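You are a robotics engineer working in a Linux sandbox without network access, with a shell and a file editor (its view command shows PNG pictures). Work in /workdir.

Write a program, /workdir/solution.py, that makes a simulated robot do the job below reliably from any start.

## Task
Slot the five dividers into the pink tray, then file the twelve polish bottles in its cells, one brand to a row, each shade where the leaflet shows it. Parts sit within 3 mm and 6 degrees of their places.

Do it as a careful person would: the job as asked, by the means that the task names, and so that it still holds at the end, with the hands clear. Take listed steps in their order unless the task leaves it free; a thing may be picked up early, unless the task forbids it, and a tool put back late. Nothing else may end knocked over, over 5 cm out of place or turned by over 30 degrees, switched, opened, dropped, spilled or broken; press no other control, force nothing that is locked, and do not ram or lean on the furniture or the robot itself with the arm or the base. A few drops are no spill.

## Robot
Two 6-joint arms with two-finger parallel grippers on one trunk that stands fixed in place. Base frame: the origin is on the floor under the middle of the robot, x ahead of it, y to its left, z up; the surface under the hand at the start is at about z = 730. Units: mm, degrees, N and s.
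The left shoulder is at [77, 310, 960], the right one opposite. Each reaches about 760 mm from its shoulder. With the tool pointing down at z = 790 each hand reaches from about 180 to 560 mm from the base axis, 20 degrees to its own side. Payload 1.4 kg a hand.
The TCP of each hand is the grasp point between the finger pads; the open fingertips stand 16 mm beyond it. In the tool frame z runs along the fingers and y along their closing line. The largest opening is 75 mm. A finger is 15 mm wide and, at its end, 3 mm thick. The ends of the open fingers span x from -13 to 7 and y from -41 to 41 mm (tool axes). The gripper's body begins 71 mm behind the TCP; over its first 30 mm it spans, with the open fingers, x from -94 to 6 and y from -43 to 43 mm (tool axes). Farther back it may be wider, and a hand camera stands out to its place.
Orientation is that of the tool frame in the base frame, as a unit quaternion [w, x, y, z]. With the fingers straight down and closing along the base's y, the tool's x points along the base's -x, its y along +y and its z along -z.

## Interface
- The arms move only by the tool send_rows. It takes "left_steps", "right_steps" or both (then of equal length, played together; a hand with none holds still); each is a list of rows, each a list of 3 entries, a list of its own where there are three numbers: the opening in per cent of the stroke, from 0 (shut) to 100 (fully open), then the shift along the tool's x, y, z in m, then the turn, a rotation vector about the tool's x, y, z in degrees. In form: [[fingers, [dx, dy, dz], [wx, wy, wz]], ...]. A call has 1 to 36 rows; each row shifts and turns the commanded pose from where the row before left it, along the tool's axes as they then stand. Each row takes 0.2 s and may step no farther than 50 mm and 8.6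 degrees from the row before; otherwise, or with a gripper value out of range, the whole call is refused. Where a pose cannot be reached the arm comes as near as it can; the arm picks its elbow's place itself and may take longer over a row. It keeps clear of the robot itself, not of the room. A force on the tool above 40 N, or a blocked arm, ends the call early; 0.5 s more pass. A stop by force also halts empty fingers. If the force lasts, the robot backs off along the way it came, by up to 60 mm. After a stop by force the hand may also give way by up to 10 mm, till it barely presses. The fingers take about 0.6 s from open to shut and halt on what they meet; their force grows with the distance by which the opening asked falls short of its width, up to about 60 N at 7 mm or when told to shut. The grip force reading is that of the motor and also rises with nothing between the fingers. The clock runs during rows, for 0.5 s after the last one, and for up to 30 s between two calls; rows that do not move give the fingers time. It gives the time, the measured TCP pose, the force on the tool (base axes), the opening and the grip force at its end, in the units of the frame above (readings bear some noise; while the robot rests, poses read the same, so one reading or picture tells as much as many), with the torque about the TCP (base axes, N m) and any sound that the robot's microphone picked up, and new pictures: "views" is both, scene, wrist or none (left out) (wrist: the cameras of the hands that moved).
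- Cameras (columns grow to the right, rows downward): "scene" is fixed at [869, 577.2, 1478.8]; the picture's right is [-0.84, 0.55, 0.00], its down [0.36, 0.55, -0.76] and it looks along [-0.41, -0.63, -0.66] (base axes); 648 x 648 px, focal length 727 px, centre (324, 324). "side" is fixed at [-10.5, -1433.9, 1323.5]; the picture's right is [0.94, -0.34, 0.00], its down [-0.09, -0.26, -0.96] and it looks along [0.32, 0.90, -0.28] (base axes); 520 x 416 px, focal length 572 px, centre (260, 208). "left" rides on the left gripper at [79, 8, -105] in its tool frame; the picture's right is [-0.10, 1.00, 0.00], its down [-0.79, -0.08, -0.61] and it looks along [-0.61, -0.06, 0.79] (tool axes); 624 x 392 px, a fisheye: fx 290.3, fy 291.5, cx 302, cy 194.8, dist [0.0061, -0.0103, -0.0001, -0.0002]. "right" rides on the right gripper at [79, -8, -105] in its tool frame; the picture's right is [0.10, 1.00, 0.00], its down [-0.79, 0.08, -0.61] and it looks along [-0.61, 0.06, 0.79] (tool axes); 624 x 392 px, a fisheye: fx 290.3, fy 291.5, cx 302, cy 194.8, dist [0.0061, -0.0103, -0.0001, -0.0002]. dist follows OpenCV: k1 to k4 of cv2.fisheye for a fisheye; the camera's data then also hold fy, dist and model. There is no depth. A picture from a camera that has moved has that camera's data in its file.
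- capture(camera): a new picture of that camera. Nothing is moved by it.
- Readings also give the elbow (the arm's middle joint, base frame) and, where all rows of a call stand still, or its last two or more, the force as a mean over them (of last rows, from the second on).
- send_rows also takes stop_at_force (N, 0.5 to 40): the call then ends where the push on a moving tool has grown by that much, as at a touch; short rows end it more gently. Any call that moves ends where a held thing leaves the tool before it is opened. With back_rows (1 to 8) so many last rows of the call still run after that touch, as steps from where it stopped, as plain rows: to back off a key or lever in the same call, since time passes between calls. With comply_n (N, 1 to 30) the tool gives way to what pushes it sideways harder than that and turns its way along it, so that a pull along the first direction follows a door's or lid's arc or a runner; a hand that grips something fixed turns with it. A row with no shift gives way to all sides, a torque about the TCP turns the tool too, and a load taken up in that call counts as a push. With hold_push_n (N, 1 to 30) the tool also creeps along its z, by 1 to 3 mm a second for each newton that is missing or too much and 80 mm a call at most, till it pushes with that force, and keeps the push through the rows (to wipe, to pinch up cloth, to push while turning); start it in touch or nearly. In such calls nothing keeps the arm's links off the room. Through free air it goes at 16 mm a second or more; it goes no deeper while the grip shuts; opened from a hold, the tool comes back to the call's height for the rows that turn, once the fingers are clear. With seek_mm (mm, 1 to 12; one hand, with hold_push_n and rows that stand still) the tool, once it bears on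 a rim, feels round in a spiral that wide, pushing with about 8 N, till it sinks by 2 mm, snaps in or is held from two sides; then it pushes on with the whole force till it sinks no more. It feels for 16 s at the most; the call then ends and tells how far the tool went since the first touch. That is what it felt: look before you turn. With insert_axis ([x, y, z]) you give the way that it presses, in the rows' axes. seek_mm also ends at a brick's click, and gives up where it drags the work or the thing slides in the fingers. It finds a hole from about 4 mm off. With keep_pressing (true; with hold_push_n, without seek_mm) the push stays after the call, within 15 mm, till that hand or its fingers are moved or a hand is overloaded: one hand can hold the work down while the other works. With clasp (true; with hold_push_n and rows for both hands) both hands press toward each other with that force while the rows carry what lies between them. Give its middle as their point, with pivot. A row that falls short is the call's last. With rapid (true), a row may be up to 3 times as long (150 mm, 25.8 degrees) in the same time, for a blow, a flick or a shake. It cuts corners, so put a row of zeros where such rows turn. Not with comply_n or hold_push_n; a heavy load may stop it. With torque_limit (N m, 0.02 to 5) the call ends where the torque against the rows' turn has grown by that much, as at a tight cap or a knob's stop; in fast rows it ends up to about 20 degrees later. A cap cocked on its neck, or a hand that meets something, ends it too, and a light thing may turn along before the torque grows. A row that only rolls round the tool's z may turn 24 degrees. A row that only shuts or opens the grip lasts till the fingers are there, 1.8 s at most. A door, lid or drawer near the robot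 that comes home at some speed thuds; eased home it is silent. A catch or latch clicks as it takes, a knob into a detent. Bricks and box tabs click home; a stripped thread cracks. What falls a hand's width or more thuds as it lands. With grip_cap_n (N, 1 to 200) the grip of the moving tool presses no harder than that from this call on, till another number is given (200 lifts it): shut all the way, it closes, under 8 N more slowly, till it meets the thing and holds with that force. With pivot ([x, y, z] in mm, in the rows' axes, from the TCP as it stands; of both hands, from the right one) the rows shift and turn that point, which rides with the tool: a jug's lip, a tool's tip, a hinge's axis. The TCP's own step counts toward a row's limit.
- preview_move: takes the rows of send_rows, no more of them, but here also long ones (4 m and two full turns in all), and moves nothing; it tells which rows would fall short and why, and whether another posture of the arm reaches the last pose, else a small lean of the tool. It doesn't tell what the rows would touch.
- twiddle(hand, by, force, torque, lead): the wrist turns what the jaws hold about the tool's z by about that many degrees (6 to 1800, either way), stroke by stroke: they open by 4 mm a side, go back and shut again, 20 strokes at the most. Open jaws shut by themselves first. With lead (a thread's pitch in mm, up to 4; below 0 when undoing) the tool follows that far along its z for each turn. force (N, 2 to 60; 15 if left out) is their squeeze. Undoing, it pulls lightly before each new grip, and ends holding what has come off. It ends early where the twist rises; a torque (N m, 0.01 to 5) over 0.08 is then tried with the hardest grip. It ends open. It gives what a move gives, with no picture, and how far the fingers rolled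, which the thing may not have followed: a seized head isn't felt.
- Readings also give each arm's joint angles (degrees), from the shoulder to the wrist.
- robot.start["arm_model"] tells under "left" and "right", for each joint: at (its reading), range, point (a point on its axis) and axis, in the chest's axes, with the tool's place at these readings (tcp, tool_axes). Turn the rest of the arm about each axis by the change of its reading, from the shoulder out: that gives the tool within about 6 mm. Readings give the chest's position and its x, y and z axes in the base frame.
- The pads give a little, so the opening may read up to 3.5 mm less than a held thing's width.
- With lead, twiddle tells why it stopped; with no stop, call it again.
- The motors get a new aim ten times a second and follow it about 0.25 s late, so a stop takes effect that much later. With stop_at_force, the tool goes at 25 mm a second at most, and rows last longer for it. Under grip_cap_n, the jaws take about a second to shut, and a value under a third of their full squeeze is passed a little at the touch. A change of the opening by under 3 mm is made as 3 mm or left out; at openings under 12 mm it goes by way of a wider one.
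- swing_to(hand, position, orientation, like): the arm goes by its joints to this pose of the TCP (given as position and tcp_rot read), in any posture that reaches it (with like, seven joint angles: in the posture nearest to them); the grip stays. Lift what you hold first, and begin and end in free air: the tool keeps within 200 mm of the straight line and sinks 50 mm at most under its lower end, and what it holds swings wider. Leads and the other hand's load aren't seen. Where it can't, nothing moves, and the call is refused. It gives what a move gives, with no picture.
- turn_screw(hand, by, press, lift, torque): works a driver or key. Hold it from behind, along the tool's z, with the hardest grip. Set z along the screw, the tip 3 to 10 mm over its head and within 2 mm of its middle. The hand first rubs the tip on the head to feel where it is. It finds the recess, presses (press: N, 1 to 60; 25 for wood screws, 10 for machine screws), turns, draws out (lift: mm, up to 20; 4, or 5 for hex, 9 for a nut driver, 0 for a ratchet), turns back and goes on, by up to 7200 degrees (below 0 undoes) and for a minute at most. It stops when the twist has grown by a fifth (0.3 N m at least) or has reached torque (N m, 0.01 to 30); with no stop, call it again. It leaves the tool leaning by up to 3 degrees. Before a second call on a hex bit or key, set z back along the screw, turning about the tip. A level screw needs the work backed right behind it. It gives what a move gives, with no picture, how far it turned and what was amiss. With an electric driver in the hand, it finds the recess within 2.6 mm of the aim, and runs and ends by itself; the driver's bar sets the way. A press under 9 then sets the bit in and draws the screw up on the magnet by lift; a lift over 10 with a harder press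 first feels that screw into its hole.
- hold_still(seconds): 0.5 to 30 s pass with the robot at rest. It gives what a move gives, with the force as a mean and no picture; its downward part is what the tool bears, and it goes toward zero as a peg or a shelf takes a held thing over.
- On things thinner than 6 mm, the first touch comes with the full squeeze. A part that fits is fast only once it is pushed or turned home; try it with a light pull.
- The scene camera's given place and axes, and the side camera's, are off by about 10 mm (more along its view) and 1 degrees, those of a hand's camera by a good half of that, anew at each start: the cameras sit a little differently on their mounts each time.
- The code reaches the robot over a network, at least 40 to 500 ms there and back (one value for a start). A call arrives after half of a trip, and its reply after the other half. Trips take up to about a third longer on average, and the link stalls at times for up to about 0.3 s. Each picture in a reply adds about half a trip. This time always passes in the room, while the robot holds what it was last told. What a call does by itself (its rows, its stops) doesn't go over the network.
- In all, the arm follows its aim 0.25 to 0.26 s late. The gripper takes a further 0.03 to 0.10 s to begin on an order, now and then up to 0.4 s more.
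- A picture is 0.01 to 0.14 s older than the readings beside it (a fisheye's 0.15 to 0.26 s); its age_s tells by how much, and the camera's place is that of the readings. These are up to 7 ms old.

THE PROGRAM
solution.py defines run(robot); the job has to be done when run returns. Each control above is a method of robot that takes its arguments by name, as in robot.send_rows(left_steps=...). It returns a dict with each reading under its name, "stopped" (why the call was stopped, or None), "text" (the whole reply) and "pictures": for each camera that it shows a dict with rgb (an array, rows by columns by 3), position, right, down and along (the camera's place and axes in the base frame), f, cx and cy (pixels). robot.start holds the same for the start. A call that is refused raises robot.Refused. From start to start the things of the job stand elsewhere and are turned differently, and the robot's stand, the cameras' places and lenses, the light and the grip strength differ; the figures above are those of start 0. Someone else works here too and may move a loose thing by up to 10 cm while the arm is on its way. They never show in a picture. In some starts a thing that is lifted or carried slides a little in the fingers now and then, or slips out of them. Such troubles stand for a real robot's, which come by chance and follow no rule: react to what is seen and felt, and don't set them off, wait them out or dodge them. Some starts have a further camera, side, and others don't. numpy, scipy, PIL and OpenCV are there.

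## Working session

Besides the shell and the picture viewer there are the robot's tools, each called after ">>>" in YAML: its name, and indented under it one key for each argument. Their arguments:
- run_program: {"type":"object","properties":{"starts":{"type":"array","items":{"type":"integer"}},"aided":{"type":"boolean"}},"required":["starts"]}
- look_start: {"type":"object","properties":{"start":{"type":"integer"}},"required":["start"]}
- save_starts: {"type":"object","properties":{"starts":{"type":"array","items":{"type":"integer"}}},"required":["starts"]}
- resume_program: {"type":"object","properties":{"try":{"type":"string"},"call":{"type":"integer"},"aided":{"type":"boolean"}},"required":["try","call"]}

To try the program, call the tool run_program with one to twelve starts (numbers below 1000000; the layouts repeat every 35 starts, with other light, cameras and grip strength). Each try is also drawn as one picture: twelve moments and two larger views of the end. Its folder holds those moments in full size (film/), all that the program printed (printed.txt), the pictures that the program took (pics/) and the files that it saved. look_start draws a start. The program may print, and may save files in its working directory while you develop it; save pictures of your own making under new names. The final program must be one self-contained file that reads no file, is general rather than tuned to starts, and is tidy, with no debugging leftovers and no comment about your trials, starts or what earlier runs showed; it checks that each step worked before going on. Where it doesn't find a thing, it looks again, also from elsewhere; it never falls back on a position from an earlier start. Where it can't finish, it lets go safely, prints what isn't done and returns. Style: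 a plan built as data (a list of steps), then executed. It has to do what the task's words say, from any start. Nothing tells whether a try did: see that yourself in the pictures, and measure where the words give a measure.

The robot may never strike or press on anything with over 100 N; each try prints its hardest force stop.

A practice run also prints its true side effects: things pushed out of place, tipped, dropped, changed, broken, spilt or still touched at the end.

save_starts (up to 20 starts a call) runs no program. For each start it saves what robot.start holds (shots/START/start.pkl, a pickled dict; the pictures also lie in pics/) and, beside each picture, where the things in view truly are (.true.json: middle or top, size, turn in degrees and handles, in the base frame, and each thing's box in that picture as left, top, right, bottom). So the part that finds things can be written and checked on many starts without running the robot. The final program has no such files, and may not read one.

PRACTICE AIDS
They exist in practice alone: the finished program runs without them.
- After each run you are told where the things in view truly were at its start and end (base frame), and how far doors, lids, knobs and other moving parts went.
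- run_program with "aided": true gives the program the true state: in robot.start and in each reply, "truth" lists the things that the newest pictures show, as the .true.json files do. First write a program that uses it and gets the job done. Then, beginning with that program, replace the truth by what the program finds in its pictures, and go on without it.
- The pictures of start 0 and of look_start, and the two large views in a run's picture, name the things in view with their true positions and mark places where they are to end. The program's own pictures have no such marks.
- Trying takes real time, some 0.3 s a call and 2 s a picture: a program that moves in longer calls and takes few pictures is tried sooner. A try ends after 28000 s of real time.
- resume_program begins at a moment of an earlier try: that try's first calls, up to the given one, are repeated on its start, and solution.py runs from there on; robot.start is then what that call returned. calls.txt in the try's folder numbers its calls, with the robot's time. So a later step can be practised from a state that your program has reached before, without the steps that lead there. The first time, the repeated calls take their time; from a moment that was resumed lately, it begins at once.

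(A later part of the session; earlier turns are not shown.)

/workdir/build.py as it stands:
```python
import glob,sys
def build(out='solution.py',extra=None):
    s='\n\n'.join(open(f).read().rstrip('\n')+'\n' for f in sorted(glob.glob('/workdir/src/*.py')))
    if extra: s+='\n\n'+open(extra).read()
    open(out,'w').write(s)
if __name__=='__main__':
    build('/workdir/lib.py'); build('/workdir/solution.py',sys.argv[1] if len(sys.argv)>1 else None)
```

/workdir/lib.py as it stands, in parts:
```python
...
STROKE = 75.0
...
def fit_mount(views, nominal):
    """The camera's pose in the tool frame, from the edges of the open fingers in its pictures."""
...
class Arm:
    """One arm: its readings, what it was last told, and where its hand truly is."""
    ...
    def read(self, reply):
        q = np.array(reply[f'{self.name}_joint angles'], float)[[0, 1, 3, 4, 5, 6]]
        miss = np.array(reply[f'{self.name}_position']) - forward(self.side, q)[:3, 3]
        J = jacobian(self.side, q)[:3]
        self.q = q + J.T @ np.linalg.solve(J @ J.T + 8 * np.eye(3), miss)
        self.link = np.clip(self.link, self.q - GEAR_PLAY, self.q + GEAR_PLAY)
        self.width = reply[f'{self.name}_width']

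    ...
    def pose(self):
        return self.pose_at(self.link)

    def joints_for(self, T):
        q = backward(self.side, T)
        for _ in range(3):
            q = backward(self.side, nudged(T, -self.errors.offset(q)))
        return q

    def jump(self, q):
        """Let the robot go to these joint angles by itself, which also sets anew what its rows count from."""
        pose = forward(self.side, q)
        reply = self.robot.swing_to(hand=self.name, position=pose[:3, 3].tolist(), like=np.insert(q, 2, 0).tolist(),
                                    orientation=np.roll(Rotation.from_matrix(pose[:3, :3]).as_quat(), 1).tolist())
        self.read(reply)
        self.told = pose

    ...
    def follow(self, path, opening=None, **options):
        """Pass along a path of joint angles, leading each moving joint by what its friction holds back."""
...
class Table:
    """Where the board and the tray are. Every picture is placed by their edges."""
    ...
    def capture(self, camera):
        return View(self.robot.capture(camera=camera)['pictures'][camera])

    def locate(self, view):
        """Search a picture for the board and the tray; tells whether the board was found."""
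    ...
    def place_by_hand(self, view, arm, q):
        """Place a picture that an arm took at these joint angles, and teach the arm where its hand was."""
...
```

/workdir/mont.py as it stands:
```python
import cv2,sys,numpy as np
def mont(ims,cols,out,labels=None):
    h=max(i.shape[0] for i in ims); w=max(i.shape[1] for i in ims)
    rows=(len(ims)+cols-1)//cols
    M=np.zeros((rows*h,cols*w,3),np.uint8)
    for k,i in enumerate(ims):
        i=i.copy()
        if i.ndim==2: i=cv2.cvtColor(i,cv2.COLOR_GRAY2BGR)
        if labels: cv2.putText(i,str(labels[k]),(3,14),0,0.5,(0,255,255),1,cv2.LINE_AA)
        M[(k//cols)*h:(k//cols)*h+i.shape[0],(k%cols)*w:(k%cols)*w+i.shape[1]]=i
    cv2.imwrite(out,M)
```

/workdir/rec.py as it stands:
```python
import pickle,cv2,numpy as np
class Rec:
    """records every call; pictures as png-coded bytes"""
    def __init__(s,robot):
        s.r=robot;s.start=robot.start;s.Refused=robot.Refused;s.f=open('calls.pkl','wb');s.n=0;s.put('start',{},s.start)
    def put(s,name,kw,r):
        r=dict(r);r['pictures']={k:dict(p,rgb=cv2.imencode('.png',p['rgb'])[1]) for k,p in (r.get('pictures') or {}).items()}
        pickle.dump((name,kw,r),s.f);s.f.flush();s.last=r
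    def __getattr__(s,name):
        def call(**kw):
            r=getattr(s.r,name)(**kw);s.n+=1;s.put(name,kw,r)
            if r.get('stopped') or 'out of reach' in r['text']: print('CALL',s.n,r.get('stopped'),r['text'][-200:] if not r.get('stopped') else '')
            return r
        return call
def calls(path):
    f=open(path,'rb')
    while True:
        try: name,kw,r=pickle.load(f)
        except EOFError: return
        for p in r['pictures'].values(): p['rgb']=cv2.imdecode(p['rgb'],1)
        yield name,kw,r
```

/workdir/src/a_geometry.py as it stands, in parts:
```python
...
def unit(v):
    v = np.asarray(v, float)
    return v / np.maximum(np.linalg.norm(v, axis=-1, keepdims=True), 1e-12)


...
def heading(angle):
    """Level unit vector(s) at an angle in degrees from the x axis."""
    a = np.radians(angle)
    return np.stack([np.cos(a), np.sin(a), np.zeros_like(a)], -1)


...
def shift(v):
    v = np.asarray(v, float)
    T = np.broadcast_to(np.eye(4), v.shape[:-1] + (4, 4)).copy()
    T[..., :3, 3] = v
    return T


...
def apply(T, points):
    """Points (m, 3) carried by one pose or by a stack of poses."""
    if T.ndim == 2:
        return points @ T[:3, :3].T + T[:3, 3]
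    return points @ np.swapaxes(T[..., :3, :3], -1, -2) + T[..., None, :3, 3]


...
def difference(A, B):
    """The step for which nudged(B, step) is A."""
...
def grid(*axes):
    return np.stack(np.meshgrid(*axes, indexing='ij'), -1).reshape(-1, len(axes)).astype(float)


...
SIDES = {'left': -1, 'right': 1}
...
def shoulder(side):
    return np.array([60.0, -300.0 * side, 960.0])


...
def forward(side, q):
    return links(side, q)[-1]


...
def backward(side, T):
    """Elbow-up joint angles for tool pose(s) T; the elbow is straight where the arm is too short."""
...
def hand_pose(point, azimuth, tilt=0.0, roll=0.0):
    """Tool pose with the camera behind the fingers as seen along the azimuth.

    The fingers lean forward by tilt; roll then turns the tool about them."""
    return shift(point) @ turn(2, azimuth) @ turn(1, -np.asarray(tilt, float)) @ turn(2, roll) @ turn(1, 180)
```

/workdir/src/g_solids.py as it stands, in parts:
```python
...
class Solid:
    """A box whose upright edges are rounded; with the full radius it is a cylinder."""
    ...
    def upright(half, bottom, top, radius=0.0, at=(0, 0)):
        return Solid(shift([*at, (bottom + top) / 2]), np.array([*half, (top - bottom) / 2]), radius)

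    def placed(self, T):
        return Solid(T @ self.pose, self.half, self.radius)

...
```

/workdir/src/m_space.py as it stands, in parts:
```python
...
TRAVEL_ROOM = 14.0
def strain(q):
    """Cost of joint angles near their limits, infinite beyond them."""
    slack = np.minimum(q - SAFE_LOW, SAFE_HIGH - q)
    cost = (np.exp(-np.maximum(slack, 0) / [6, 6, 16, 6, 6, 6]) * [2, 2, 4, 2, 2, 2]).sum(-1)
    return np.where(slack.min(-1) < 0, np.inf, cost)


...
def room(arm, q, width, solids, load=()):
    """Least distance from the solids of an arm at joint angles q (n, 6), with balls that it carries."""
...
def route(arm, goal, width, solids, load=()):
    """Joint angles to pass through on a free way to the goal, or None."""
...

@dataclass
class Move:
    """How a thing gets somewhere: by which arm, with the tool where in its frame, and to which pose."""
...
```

```bash
cd /workdir && cat runs/016_start2/log.txt | cut -c1-700
```

```text
down x100 [ 82.    3.4 105.7  71.   90.   -8. ] ['stopped', 'left hand would fall short', 'pictures'] left hand would fall short: row 23, 24, 25, 26, 27, 28, 29, 30, 31, 32, 33, 34, 35, 36 (row 23: the arm would meet the robot's body; short by 4.0 mm and 0.0 degrees; no clear posture reaches the last pose from here)
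down x130 cam [ 48.3  16.7 113.6  49.7  90.   48.3] ['stopped', 'left hand would fall short', 'pictures'] left hand would fall short: row 29, 30, 31, 32, 33, 34, 35, 36 (row 29: the arm would meet the robot's body; short by 6.0 mm and 0.0 degrees; no clear posture reaches the last pose from here; it does with the tool turned by [0.0, 15.0, 0.0] degrees about the base axes)
down cam 260 [ 44.5  20.8 108.   51.3  90.   44.5] ['stopped', 'left hand would fall short', 'pictures'] left hand would fall short: row 32, 33, 34, 35, 36 (row 32: the arm would meet the robot's body; short by 6.0 mm and 0.0 degrees; no clear posture reaches the last pose from here; it does with the tool turned by [-11.0, 11.0, 0.0] degrees about the base axes)
down cam 280 [ 42.3  23.6 103.9  52.5  90.   42.3] ['stopped', 'every row is in reach', 'pictures'] every row is in reach
down cam 300 [40.2 26.7 99.4 54.  90.  40.2] ['stopped', 'every row is in reach', 'pictures'] every row is in reach
back az0 [33.4 51.3 86.1 42.6 90.  33.4] ['stopped', 'left hand would fall short', 'pictures'] left hand would fall short: row 33, 34, 35, 36 (row 33: the arm would meet the robot's body; short by 6.0 mm and 0.0 degrees; no clear posture reaches the last pose from here; it does with the tool turned by [-11.0, 11.0, 0.0] degrees about the base axes)
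back az-90 [ 47.5  40.3 103.1  36.6  90.  -42.5] ['stopped', 'left hand would fall short', 'pictures'] left hand would fall short: row 25, 26, 27, 28, 29, 30, 31, 32, 33, 34, 35, 36 (row 25: the arm would meet the robot's body; short by 3.0 mm and 0.0 degrees; no clear posture reaches the last pose from here)
back az-90 hi [ 49.8  29.4 102.6  47.9  90.  -40.2] ['stopped', 'left hand would fall short', 'pictures'] left hand would fall short: row 23, 24, 25, 26, 27, 28, 29, 30, 31, 32, 33, 34, 35, 36 (row 23: the arm would meet the robot's body; short by 4.0 mm and 0.0 degrees; no clear posture reaches the last pose from here)
back az-135 [ 48.6  36.5 110.3  33.2  90.  -86.4] ['stopped', 'left hand would fall short', 'pictures'] left hand would fall short: row 16, 17, 18, 19, 20, 21, 22, 23, 24, 25, 26, 27, 28, 29, 30, 31, 32, 33, 34, 35, 36 (row 16: the arm would meet the robot's body; short by 3.0 mm and 0.0 degrees; no clear posture reaches the last pose from here)
pole [ 62.4  27.1  66.4  86.6  90.  -27.6] ['stopped', 'every row is in reach', 'pictures'] every row is in reach
pole az0 [48.7 30.2 61.6 88.2 90.  48.7] ['stopped', 'every row is in reach', 'pictures'] every row is in reach
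own base [ -0.   13.9 107.4  58.7  90.    0. ] ['stopped', 'left hand would fall short', 'pictures'] left hand would fall short: row 34, 35, 36 (row 34: the arm would meet the robot's body; short by 5.0 mm and 0.0 degrees; no clear posture reaches the last pose from here; it does with the tool turned by [-11.0, 11.0, 0.0] degrees about the base axes)
own base 90 [ 31.   16.7 130.2  33.1  90.  -59. ] ['stopped', 'left hand would fall short', 'pictures'] left hand would fall short: row 20, 21, 22, 23, 24, 25, 26, 27, 28, 29, 30, 31, 32, 33, 34, 35, 36 (row 20: the arm would meet the robot's body; short by 3.0 mm and 0.0 degrees; no clear posture reaches the last pose from here)
own base tilt [ -0.   11.1 141.2  -2.3  90.    0. ] ['stopped', 'left hand would fall short', 'pictures'] left hand would fall short: row 19, 20, 21, 22, 23, 24, 25, 26, 27, 28, 29, 30, 31, 32, 33, 34, 35, 36 (row 19: the arm would meet the robot's body; short by 7.0 mm and 0.0 degrees; no clear posture reaches the last pose from here; it does with the tool turned by [0.0, 15.0, 0.0] degrees about the base axes)
```

```bash
cd /workdir
cat >> src/g_solids.py <<'E'


def block(low, high):
    low, high = np.array([low, high], float)
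    return Solid(shift((low + high) / 2), (high - low) / 2)


STAND = [block([-100, -490, 790], [168, 490, 858]), Solid.upright((45, 45), 850, 1500, 45, (-35, 0)),
         *(Solid.upright((48, 48), 850, 1050, 48, shoulder(side)[:2]) for side in (-1, 1))]
E
python3 - <<'E'
p='/workdir/src/m_space.py';s=open(p).read()
s=s.replace('''@dataclass
class Move:''','''def rest_joints(arm):
    outward = -45 * arm.side
    return backward(arm.side, hand_pose(shoulder(arm.side) + 290 * heading(outward) + 20 * Z, outward))


def vantages(arm, point, azimuth, distance, tilt, solids):
    """Joint angles at which the hand's camera has a point in clear view, those nearest the wishes first."""
    swing, lean, farther = grid(np.arange(-90, 91, 15), np.arange(-20, 61, 10), [0, 40, 80, 140]).T
    poses = hand_pose(0 * X, azimuth + swing, lean)
    sight = arm.mount[:3, 3] + (distance + farther)[:, None] * unit([-0.38, 0, 1])
    q = arm.joints_for(shift(point - np.einsum('nij,nj->ni', poses[:, :3, :3], sight)) @ poses)
    cost = strain(q) + np.abs(swing) / 20 + np.abs(lean - tilt) / 12 + farther / 30
    q = q[np.argsort(cost)[:np.isfinite(cost).sum()]]
    return q[room(arm, q, STROKE, solids) > TRAVEL_ROOM] if len(q) else q


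@dataclass
class Move:''')
open(p,'w').write(s)
E
cat > x_survey.py <<'E'
import sys;sys.path.insert(0,'/workdir')
import pickle
from rec import Rec
np.set_printoptions(precision=1,suppress=True,linewidth=200)
SURVEY=(((-60,-190),10,360,5),((-70,-70),75,290,5),((170,-230),-10,330,15),((140,-30),45,300,15),((290,-90),0,320,30))
def run(robot):
    robot=Rec(robot);F=open('log.txt','w')
    def log(*a): print(robot.n,*a,file=F,flush=True)
    tb=Table(robot);arms=[Arm(robot,h) for h in SIDES]
    for a in sorted(arms,key=lambda a:-a.side*a.pose[1,3]): a.jump(rest_joints(a))
    sv=tb.capture('scene');log(tb.locate(sv),sv.match)
    S=STAND+[block([0,-900,600],[1200,900,830]),block([230,-900,0],[900,900,300]).placed(tb.board)]
    V=[];Q=[]
    for a in arms:
        raw=[]
        for (x,y),az,dist,t in SURVEY:
            q=vantages(a,apply(tb.board,np.array([x,y*a.side,20.])),az*a.side,dist,t,S)
            if not len(q): log('none',x,y);continue
            r=route(a,q[0],STROKE,S)
            if r is None: log('no route',x,y);continue
            a.follow(a.swing(r));raw.append((tb.capture(a.name),a.link))
        a.mount=fit_mount([v for v,q in raw],a.mount)
        for v,q in raw: V.append(tb.place_by_hand(v,a,q));v.h=a.name;v.q=q;log('survey',v.placed,v.match,difference(v.tool,forward(a.side,q)),difference(tb.tray,tb.board)[[0,1,5]])
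        a.follow(a.swing(route(a,rest_joints(a),STROKE,S)))
E
python3 build.py x_survey.py
```

```text
(no output)
```

>>> run_program:
  starts: [2,6]

```text
start 2: the program ran to its end; ended at 55 s after 25 calls; force stops 0; side effects: none; picture: runs/017_start2/film.png
truly, at the start (base frame, mm): long divider middle [220.0, 220.0, 749.0], turned -90.0 degrees; long divider middle [257.0, 220.0, 749.0], turned -90.0 degrees; short divider middle [207.0, 50.0, 749.0], turned -90.0 degrees; short divider middle [240.0, 50.0, 749.0], turned -90.0 degrees; short divider middle [273.0, 50.0, 749.0], turned -90.0 degrees; polish bottle middle [445.0, -12.0, 776.0], turned 51.0 degrees; polish bottle middle [577.0, 307.0, 746.0], turned -110.0 degrees; polish bottle middle [425.0, -92.0, 776.0], turned -11.0 degrees; polish bottle middle [491.0, 364.0, 776.0], turned 137.0 degrees; polish bottle middle [299.0, 217.0, 778.0], turned -130.0 degrees; polish bottle middle [248.0, -184.0, 772.0], turned 98.0 degrees; polish bottle middle [301.0, 354.0, 778.0], turned -80.0 degrees; polish bottle middle [261.0, -71.0, 778.0], turned 6.0 degrees; polish bottle middle [576.0, -105.0, 743.0], turned -124.0 degrees; polish bottle middle [299.0, 414.0, 772.0], turned -140.0 degrees; polish bottle middle [564.0, -63.0, 743.0], turned -108.0 degrees
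truly, at the end (base frame, mm): long divider middle [220.0, 220.0, 749.0], turned -90.0 degrees; long divider middle [257.0, 220.0, 749.0], turned -90.0 degrees; short divider middle [207.0, 50.0, 749.0], turned -90.0 degrees; short divider middle [240.0, 50.0, 749.0], turned -90.0 degrees; short divider middle [273.0, 50.0, 749.0], turned -90.0 degrees; polish bottle middle [445.0, -12.0, 776.0], turned 51.0 degrees; polish bottle middle [577.0, 307.0, 746.0], turned -110.0 degrees; polish bottle middle [425.0, -92.0, 776.0], turned -11.0 degrees; polish bottle middle [491.0, 364.0, 776.0], turned 137.0 degrees; polish bottle middle [299.0, 217.0, 778.0], turned -130.0 degrees; polish bottle middle [248.0, -184.0, 772.0], turned 98.0 degrees; polish bottle middle [301.0, 354.0, 778.0], turned -80.0 degrees; polish bottle middle [261.0, -71.0, 778.0], turned 6.0 degrees; polish bottle middle [576.0, -105.0, 743.0], turned -124.0 degrees; polish bottle middle [299.0, 414.0, 772.0], turned -140.0 degrees; polish bottle middle [564.0, -63.0, 743.0], turned -108.0 degrees

start 6: the program ran to its end; ended at 60 s after 25 calls; force stops 0; side effects: none; picture: runs/017_start6/film.png
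truly, at the start (base frame, mm): long divider middle [420.0, 120.0, 749.0], turned -90.0 degrees; long divider middle [457.0, 120.0, 749.0], turned -90.0 degrees; short divider middle [407.0, -50.0, 749.0], turned -90.0 degrees; short divider middle [440.0, -50.0, 749.0], turned -90.0 degrees; short divider middle [473.0, -50.0, 749.0], turned -90.0 degrees; polish bottle middle [620.0, -153.0, 776.0], turned -13.0 degrees; polish bottle middle [401.0, 262.0, 776.0], turned -14.0 degrees; polish bottle middle [590.0, -205.0, 776.0], turned -104.0 degrees; polish bottle middle [561.0, 309.0, 776.0], turned -130.0 degrees; polish bottle middle [516.0, 180.0, 778.0], turned -33.0 degrees; polish bottle middle [424.0, -242.0, 778.0], turned -162.0 degrees; polish bottle middle [682.0, 315.0, 778.0], turned 21.0 degrees; polish bottle middle [488.0, -140.0, 778.0], turned 100.0 degrees; polish bottle middle [751.0, -220.0, 743.0], turned -29.0 degrees; polish bottle middle [484.0, 254.0, 772.0], turned 133.0 degrees; polish bottle middle [688.0, -154.0, 772.0], turned 93.0 degrees
truly, at the end (base frame, mm): long divider middle [420.0, 120.0, 749.0], turned -90.0 degrees; long divider middle [457.0, 120.0, 749.0], turned -90.0 degrees; short divider middle [407.0, -50.0, 749.0], turned -90.0 degrees; short divider middle [440.0, -50.0, 749.0], turned -90.0 degrees; short divider middle [473.0, -50.0, 749.0], turned -90.0 degrees; polish bottle middle [620.0, -153.0, 776.0], turned -13.0 degrees; polish bottle middle [401.0, 262.0, 776.0], turned -14.0 degrees; polish bottle middle [590.0, -205.0, 776.0], turned -104.0 degrees; polish bottle middle [561.0, 309.0, 776.0], turned -130.0 degrees; polish bottle middle [516.0, 180.0, 778.0], turned -33.0 degrees; polish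 bottle middle [424.0, -242.0, 778.0], turned -162.0 degrees; polish bottle middle [682.0, 315.0, 778.0], turned 21.0 degrees; polish bottle middle [488.0, -140.0, 778.0], turned 100.0 degrees; polish bottle middle [751.0, -220.0, 743.0], turned -29.0 degrees; polish bottle middle [484.0, 254.0, 772.0], turned 133.0 degrees; polish bottle middle [688.0, -154.0, 772.0], turned 93.0 degrees
```

```bash
cd /workdir && cat runs/017_start*/log.txt | cut -c1-300; cat > t34.py <<'E'
import sys
from rec import calls
from mont import mont
I=[p['rgb'][...,::-1] for n,kw,r in calls(sys.argv[1]+'/calls.pkl') if n=='capture' for k,p in r['pictures'].items() if k!='scene']
mont(I,3,'v/b.png',list(range(len(I))))
E
python3 t34.py runs/017_start2
```

```text
3 True {'board': Match(found=np.int64(268), expected=np.int64(298)), 'tray': Match(found=np.int64(210), expected=np.int64(210))}
13 survey True {'board': Match(found=np.int64(212), expected=np.int64(237)), 'tray': Match(found=np.int64(79), expected=np.int64(156))} [-3.6  6.7  2.8  1.2 -0.9  3.1] [59.9  0.2  0.1]
13 survey True {'board': Match(found=np.int64(72), expected=np.int64(79)), 'tray': Match(found=np.int64(87), expected=np.int64(163))} [-3.8  6.9  3.5  1.2 -1.2  3.1] [60.5  0.2 -0. ]
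13 survey True {'board': Match(found=np.int64(92), expected=np.int64(100)), 'tray': Match(found=np.int64(85), expected=np.int64(95))} [-5.8  3.   4.7  0.1 -0.6  3.3] [59.7 -1.5 -0.1]
13 survey True {'board': Match(found=np.int64(127), expected=np.int64(139)), 'tray': Match(found=np.int64(140), expected=np.int64(181))} [-7.1  6.   3.2  0.6  0.   3.4] [59.7 -0.3 -0.1]
13 survey True {'board': Match(found=np.int64(34), expected=np.int64(40)), 'tray': Match(found=np.int64(1), expected=np.int64(210))} [-6.1  3.8  2.4 -0.6 -0.8  3.2] [59.7 -0.3 -0.1]
24 survey True {'board': Match(found=np.int64(124), expected=np.int64(270)), 'tray': Match(found=np.int64(156), expected=np.int64(181))} [-3.8  6.4 -0.7 -0.5 -2.7 -3.4] [59.5 -0.1  0.1]
24 survey True {'board': Match(found=np.int64(99), expected=np.int64(112)), 'tray': Match(found=np.int64(155), expected=np.int64(181))} [-5.6  6.1 -0.7 -1.2 -1.7 -3.7] [60.2  2.   0. ]
24 survey True {'board': Match(found=np.int64(103), expected=np.int64(110)), 'tray': Match(found=np.int64(110), expected=np.int64(111))} [-4.   7.3  1.2 -0.7 -2.  -3.7] [60.4  0.2 -0. ]
24 survey True {'board': Match(found=np.int64(142), expected=np.int64(172)), 'tray': Match(found=np.int64(170), expected=np.int64(191))} [-7.5  7.1 -0.6 -0.8 -1.  -3.9] [60.3  1.4 -0. ]
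24 survey True {'board': Match(found=np.int64(86), expected=np.int64(99)), 'tray': Match(found=np.int64(74), expected=np.int64(74))} [-5.9  7.3 -0.2  0.7 -2.  -3.6] [60.8  0.4  0. ]
3 True {'board': Match(found=np.int64(245), expected=np.int64(298)), 'tray': Match(found=np.int64(205), expected=np.int64(210))}
13 survey True {'board': Match(found=np.int64(191), expected=np.int64(247)), 'tray': Match(found=np.int64(104), expected=np.int64(166))} [-0.1  5.8  1.8  1.2  0.7 -2. ] [59.6 -1.  -0.2]
13 survey True {'board': Match(found=np.int64(101), expected=np.int64(119)), 'tray': Match(found=np.int64(141), expected=np.int64(177))} [ 2.3  4.8  0.5  1.4  0.2 -2.1] [60.  -1.4  0.1]
13 survey True {'board': Match(found=np.int64(90), expected=np.int64(105)), 'tray': Match(found=np.int64(96), expected=np.int64(111))} [-1.8  5.7 -2.6  1.7  0.9 -1.8] [59.7  0.6 -0.3]
13 survey True {'board': Match(found=np.int64(85), expected=np.int64(164)), 'tray': Match(found=np.int64(141), expected=np.int64(210))} [ 1.5  6.6 -3.6  1.8  0.1 -1.5] [60.7 -0.1 -0.2]
13 survey True {'board': Match(found=np.int64(57), expected=np.int64(108)), 'tray': Match(found=np.int64(81), expected=np.int64(92))} [-0.5  6.8 -3.7  2.7  0.7 -1.1] [60.9 -0.5 -0.2]
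24 survey True {'board': Match(found=np.int64(212), expected=np.int64(263)), 'tray': Match(found=np.int64(153), expected=np.int64(178))} [-1.9  5.1  0.6  0.7  0.5 -3.4] [59.7 -0.1 -0. ]
24 survey True {'board': Match(found=np.int64(106), expected=np.int64(128)), 'tray': Match(found=np.int64(153), expected=np.int64(179))} [-2.2  1.9 -0.8  0.1  1.3 -3.4] [60.  1.  0.]
24 survey True {'board': Match(found=np.int64(102), expected=np.int64(111)), 'tray': Match(found=np.int64(111), expected=np.int64(112))} [-0.2  3.9 -2.   1.8  0.2 -2.6] [60.2 -0.4  0. ]
24 survey True {'board': Match(found=np.int64(96), expected=np.int64(184)), 'tray': Match(found=np.int64(167), expected=np.int64(210))} [-1.9  2.2 -2.5  1.6  2.1 -2.2] [60.4  1.2 -0. ]
24 survey True {'board': Match(found=np.int64(58), expected=np.int64(111)), 'tray': Match(found=np.int64(99), expected=np.int64(99))} [ 0.9  1.7 -5.1  2.   0.6 -1.8] [61.1 -0.5 -0. ]
```

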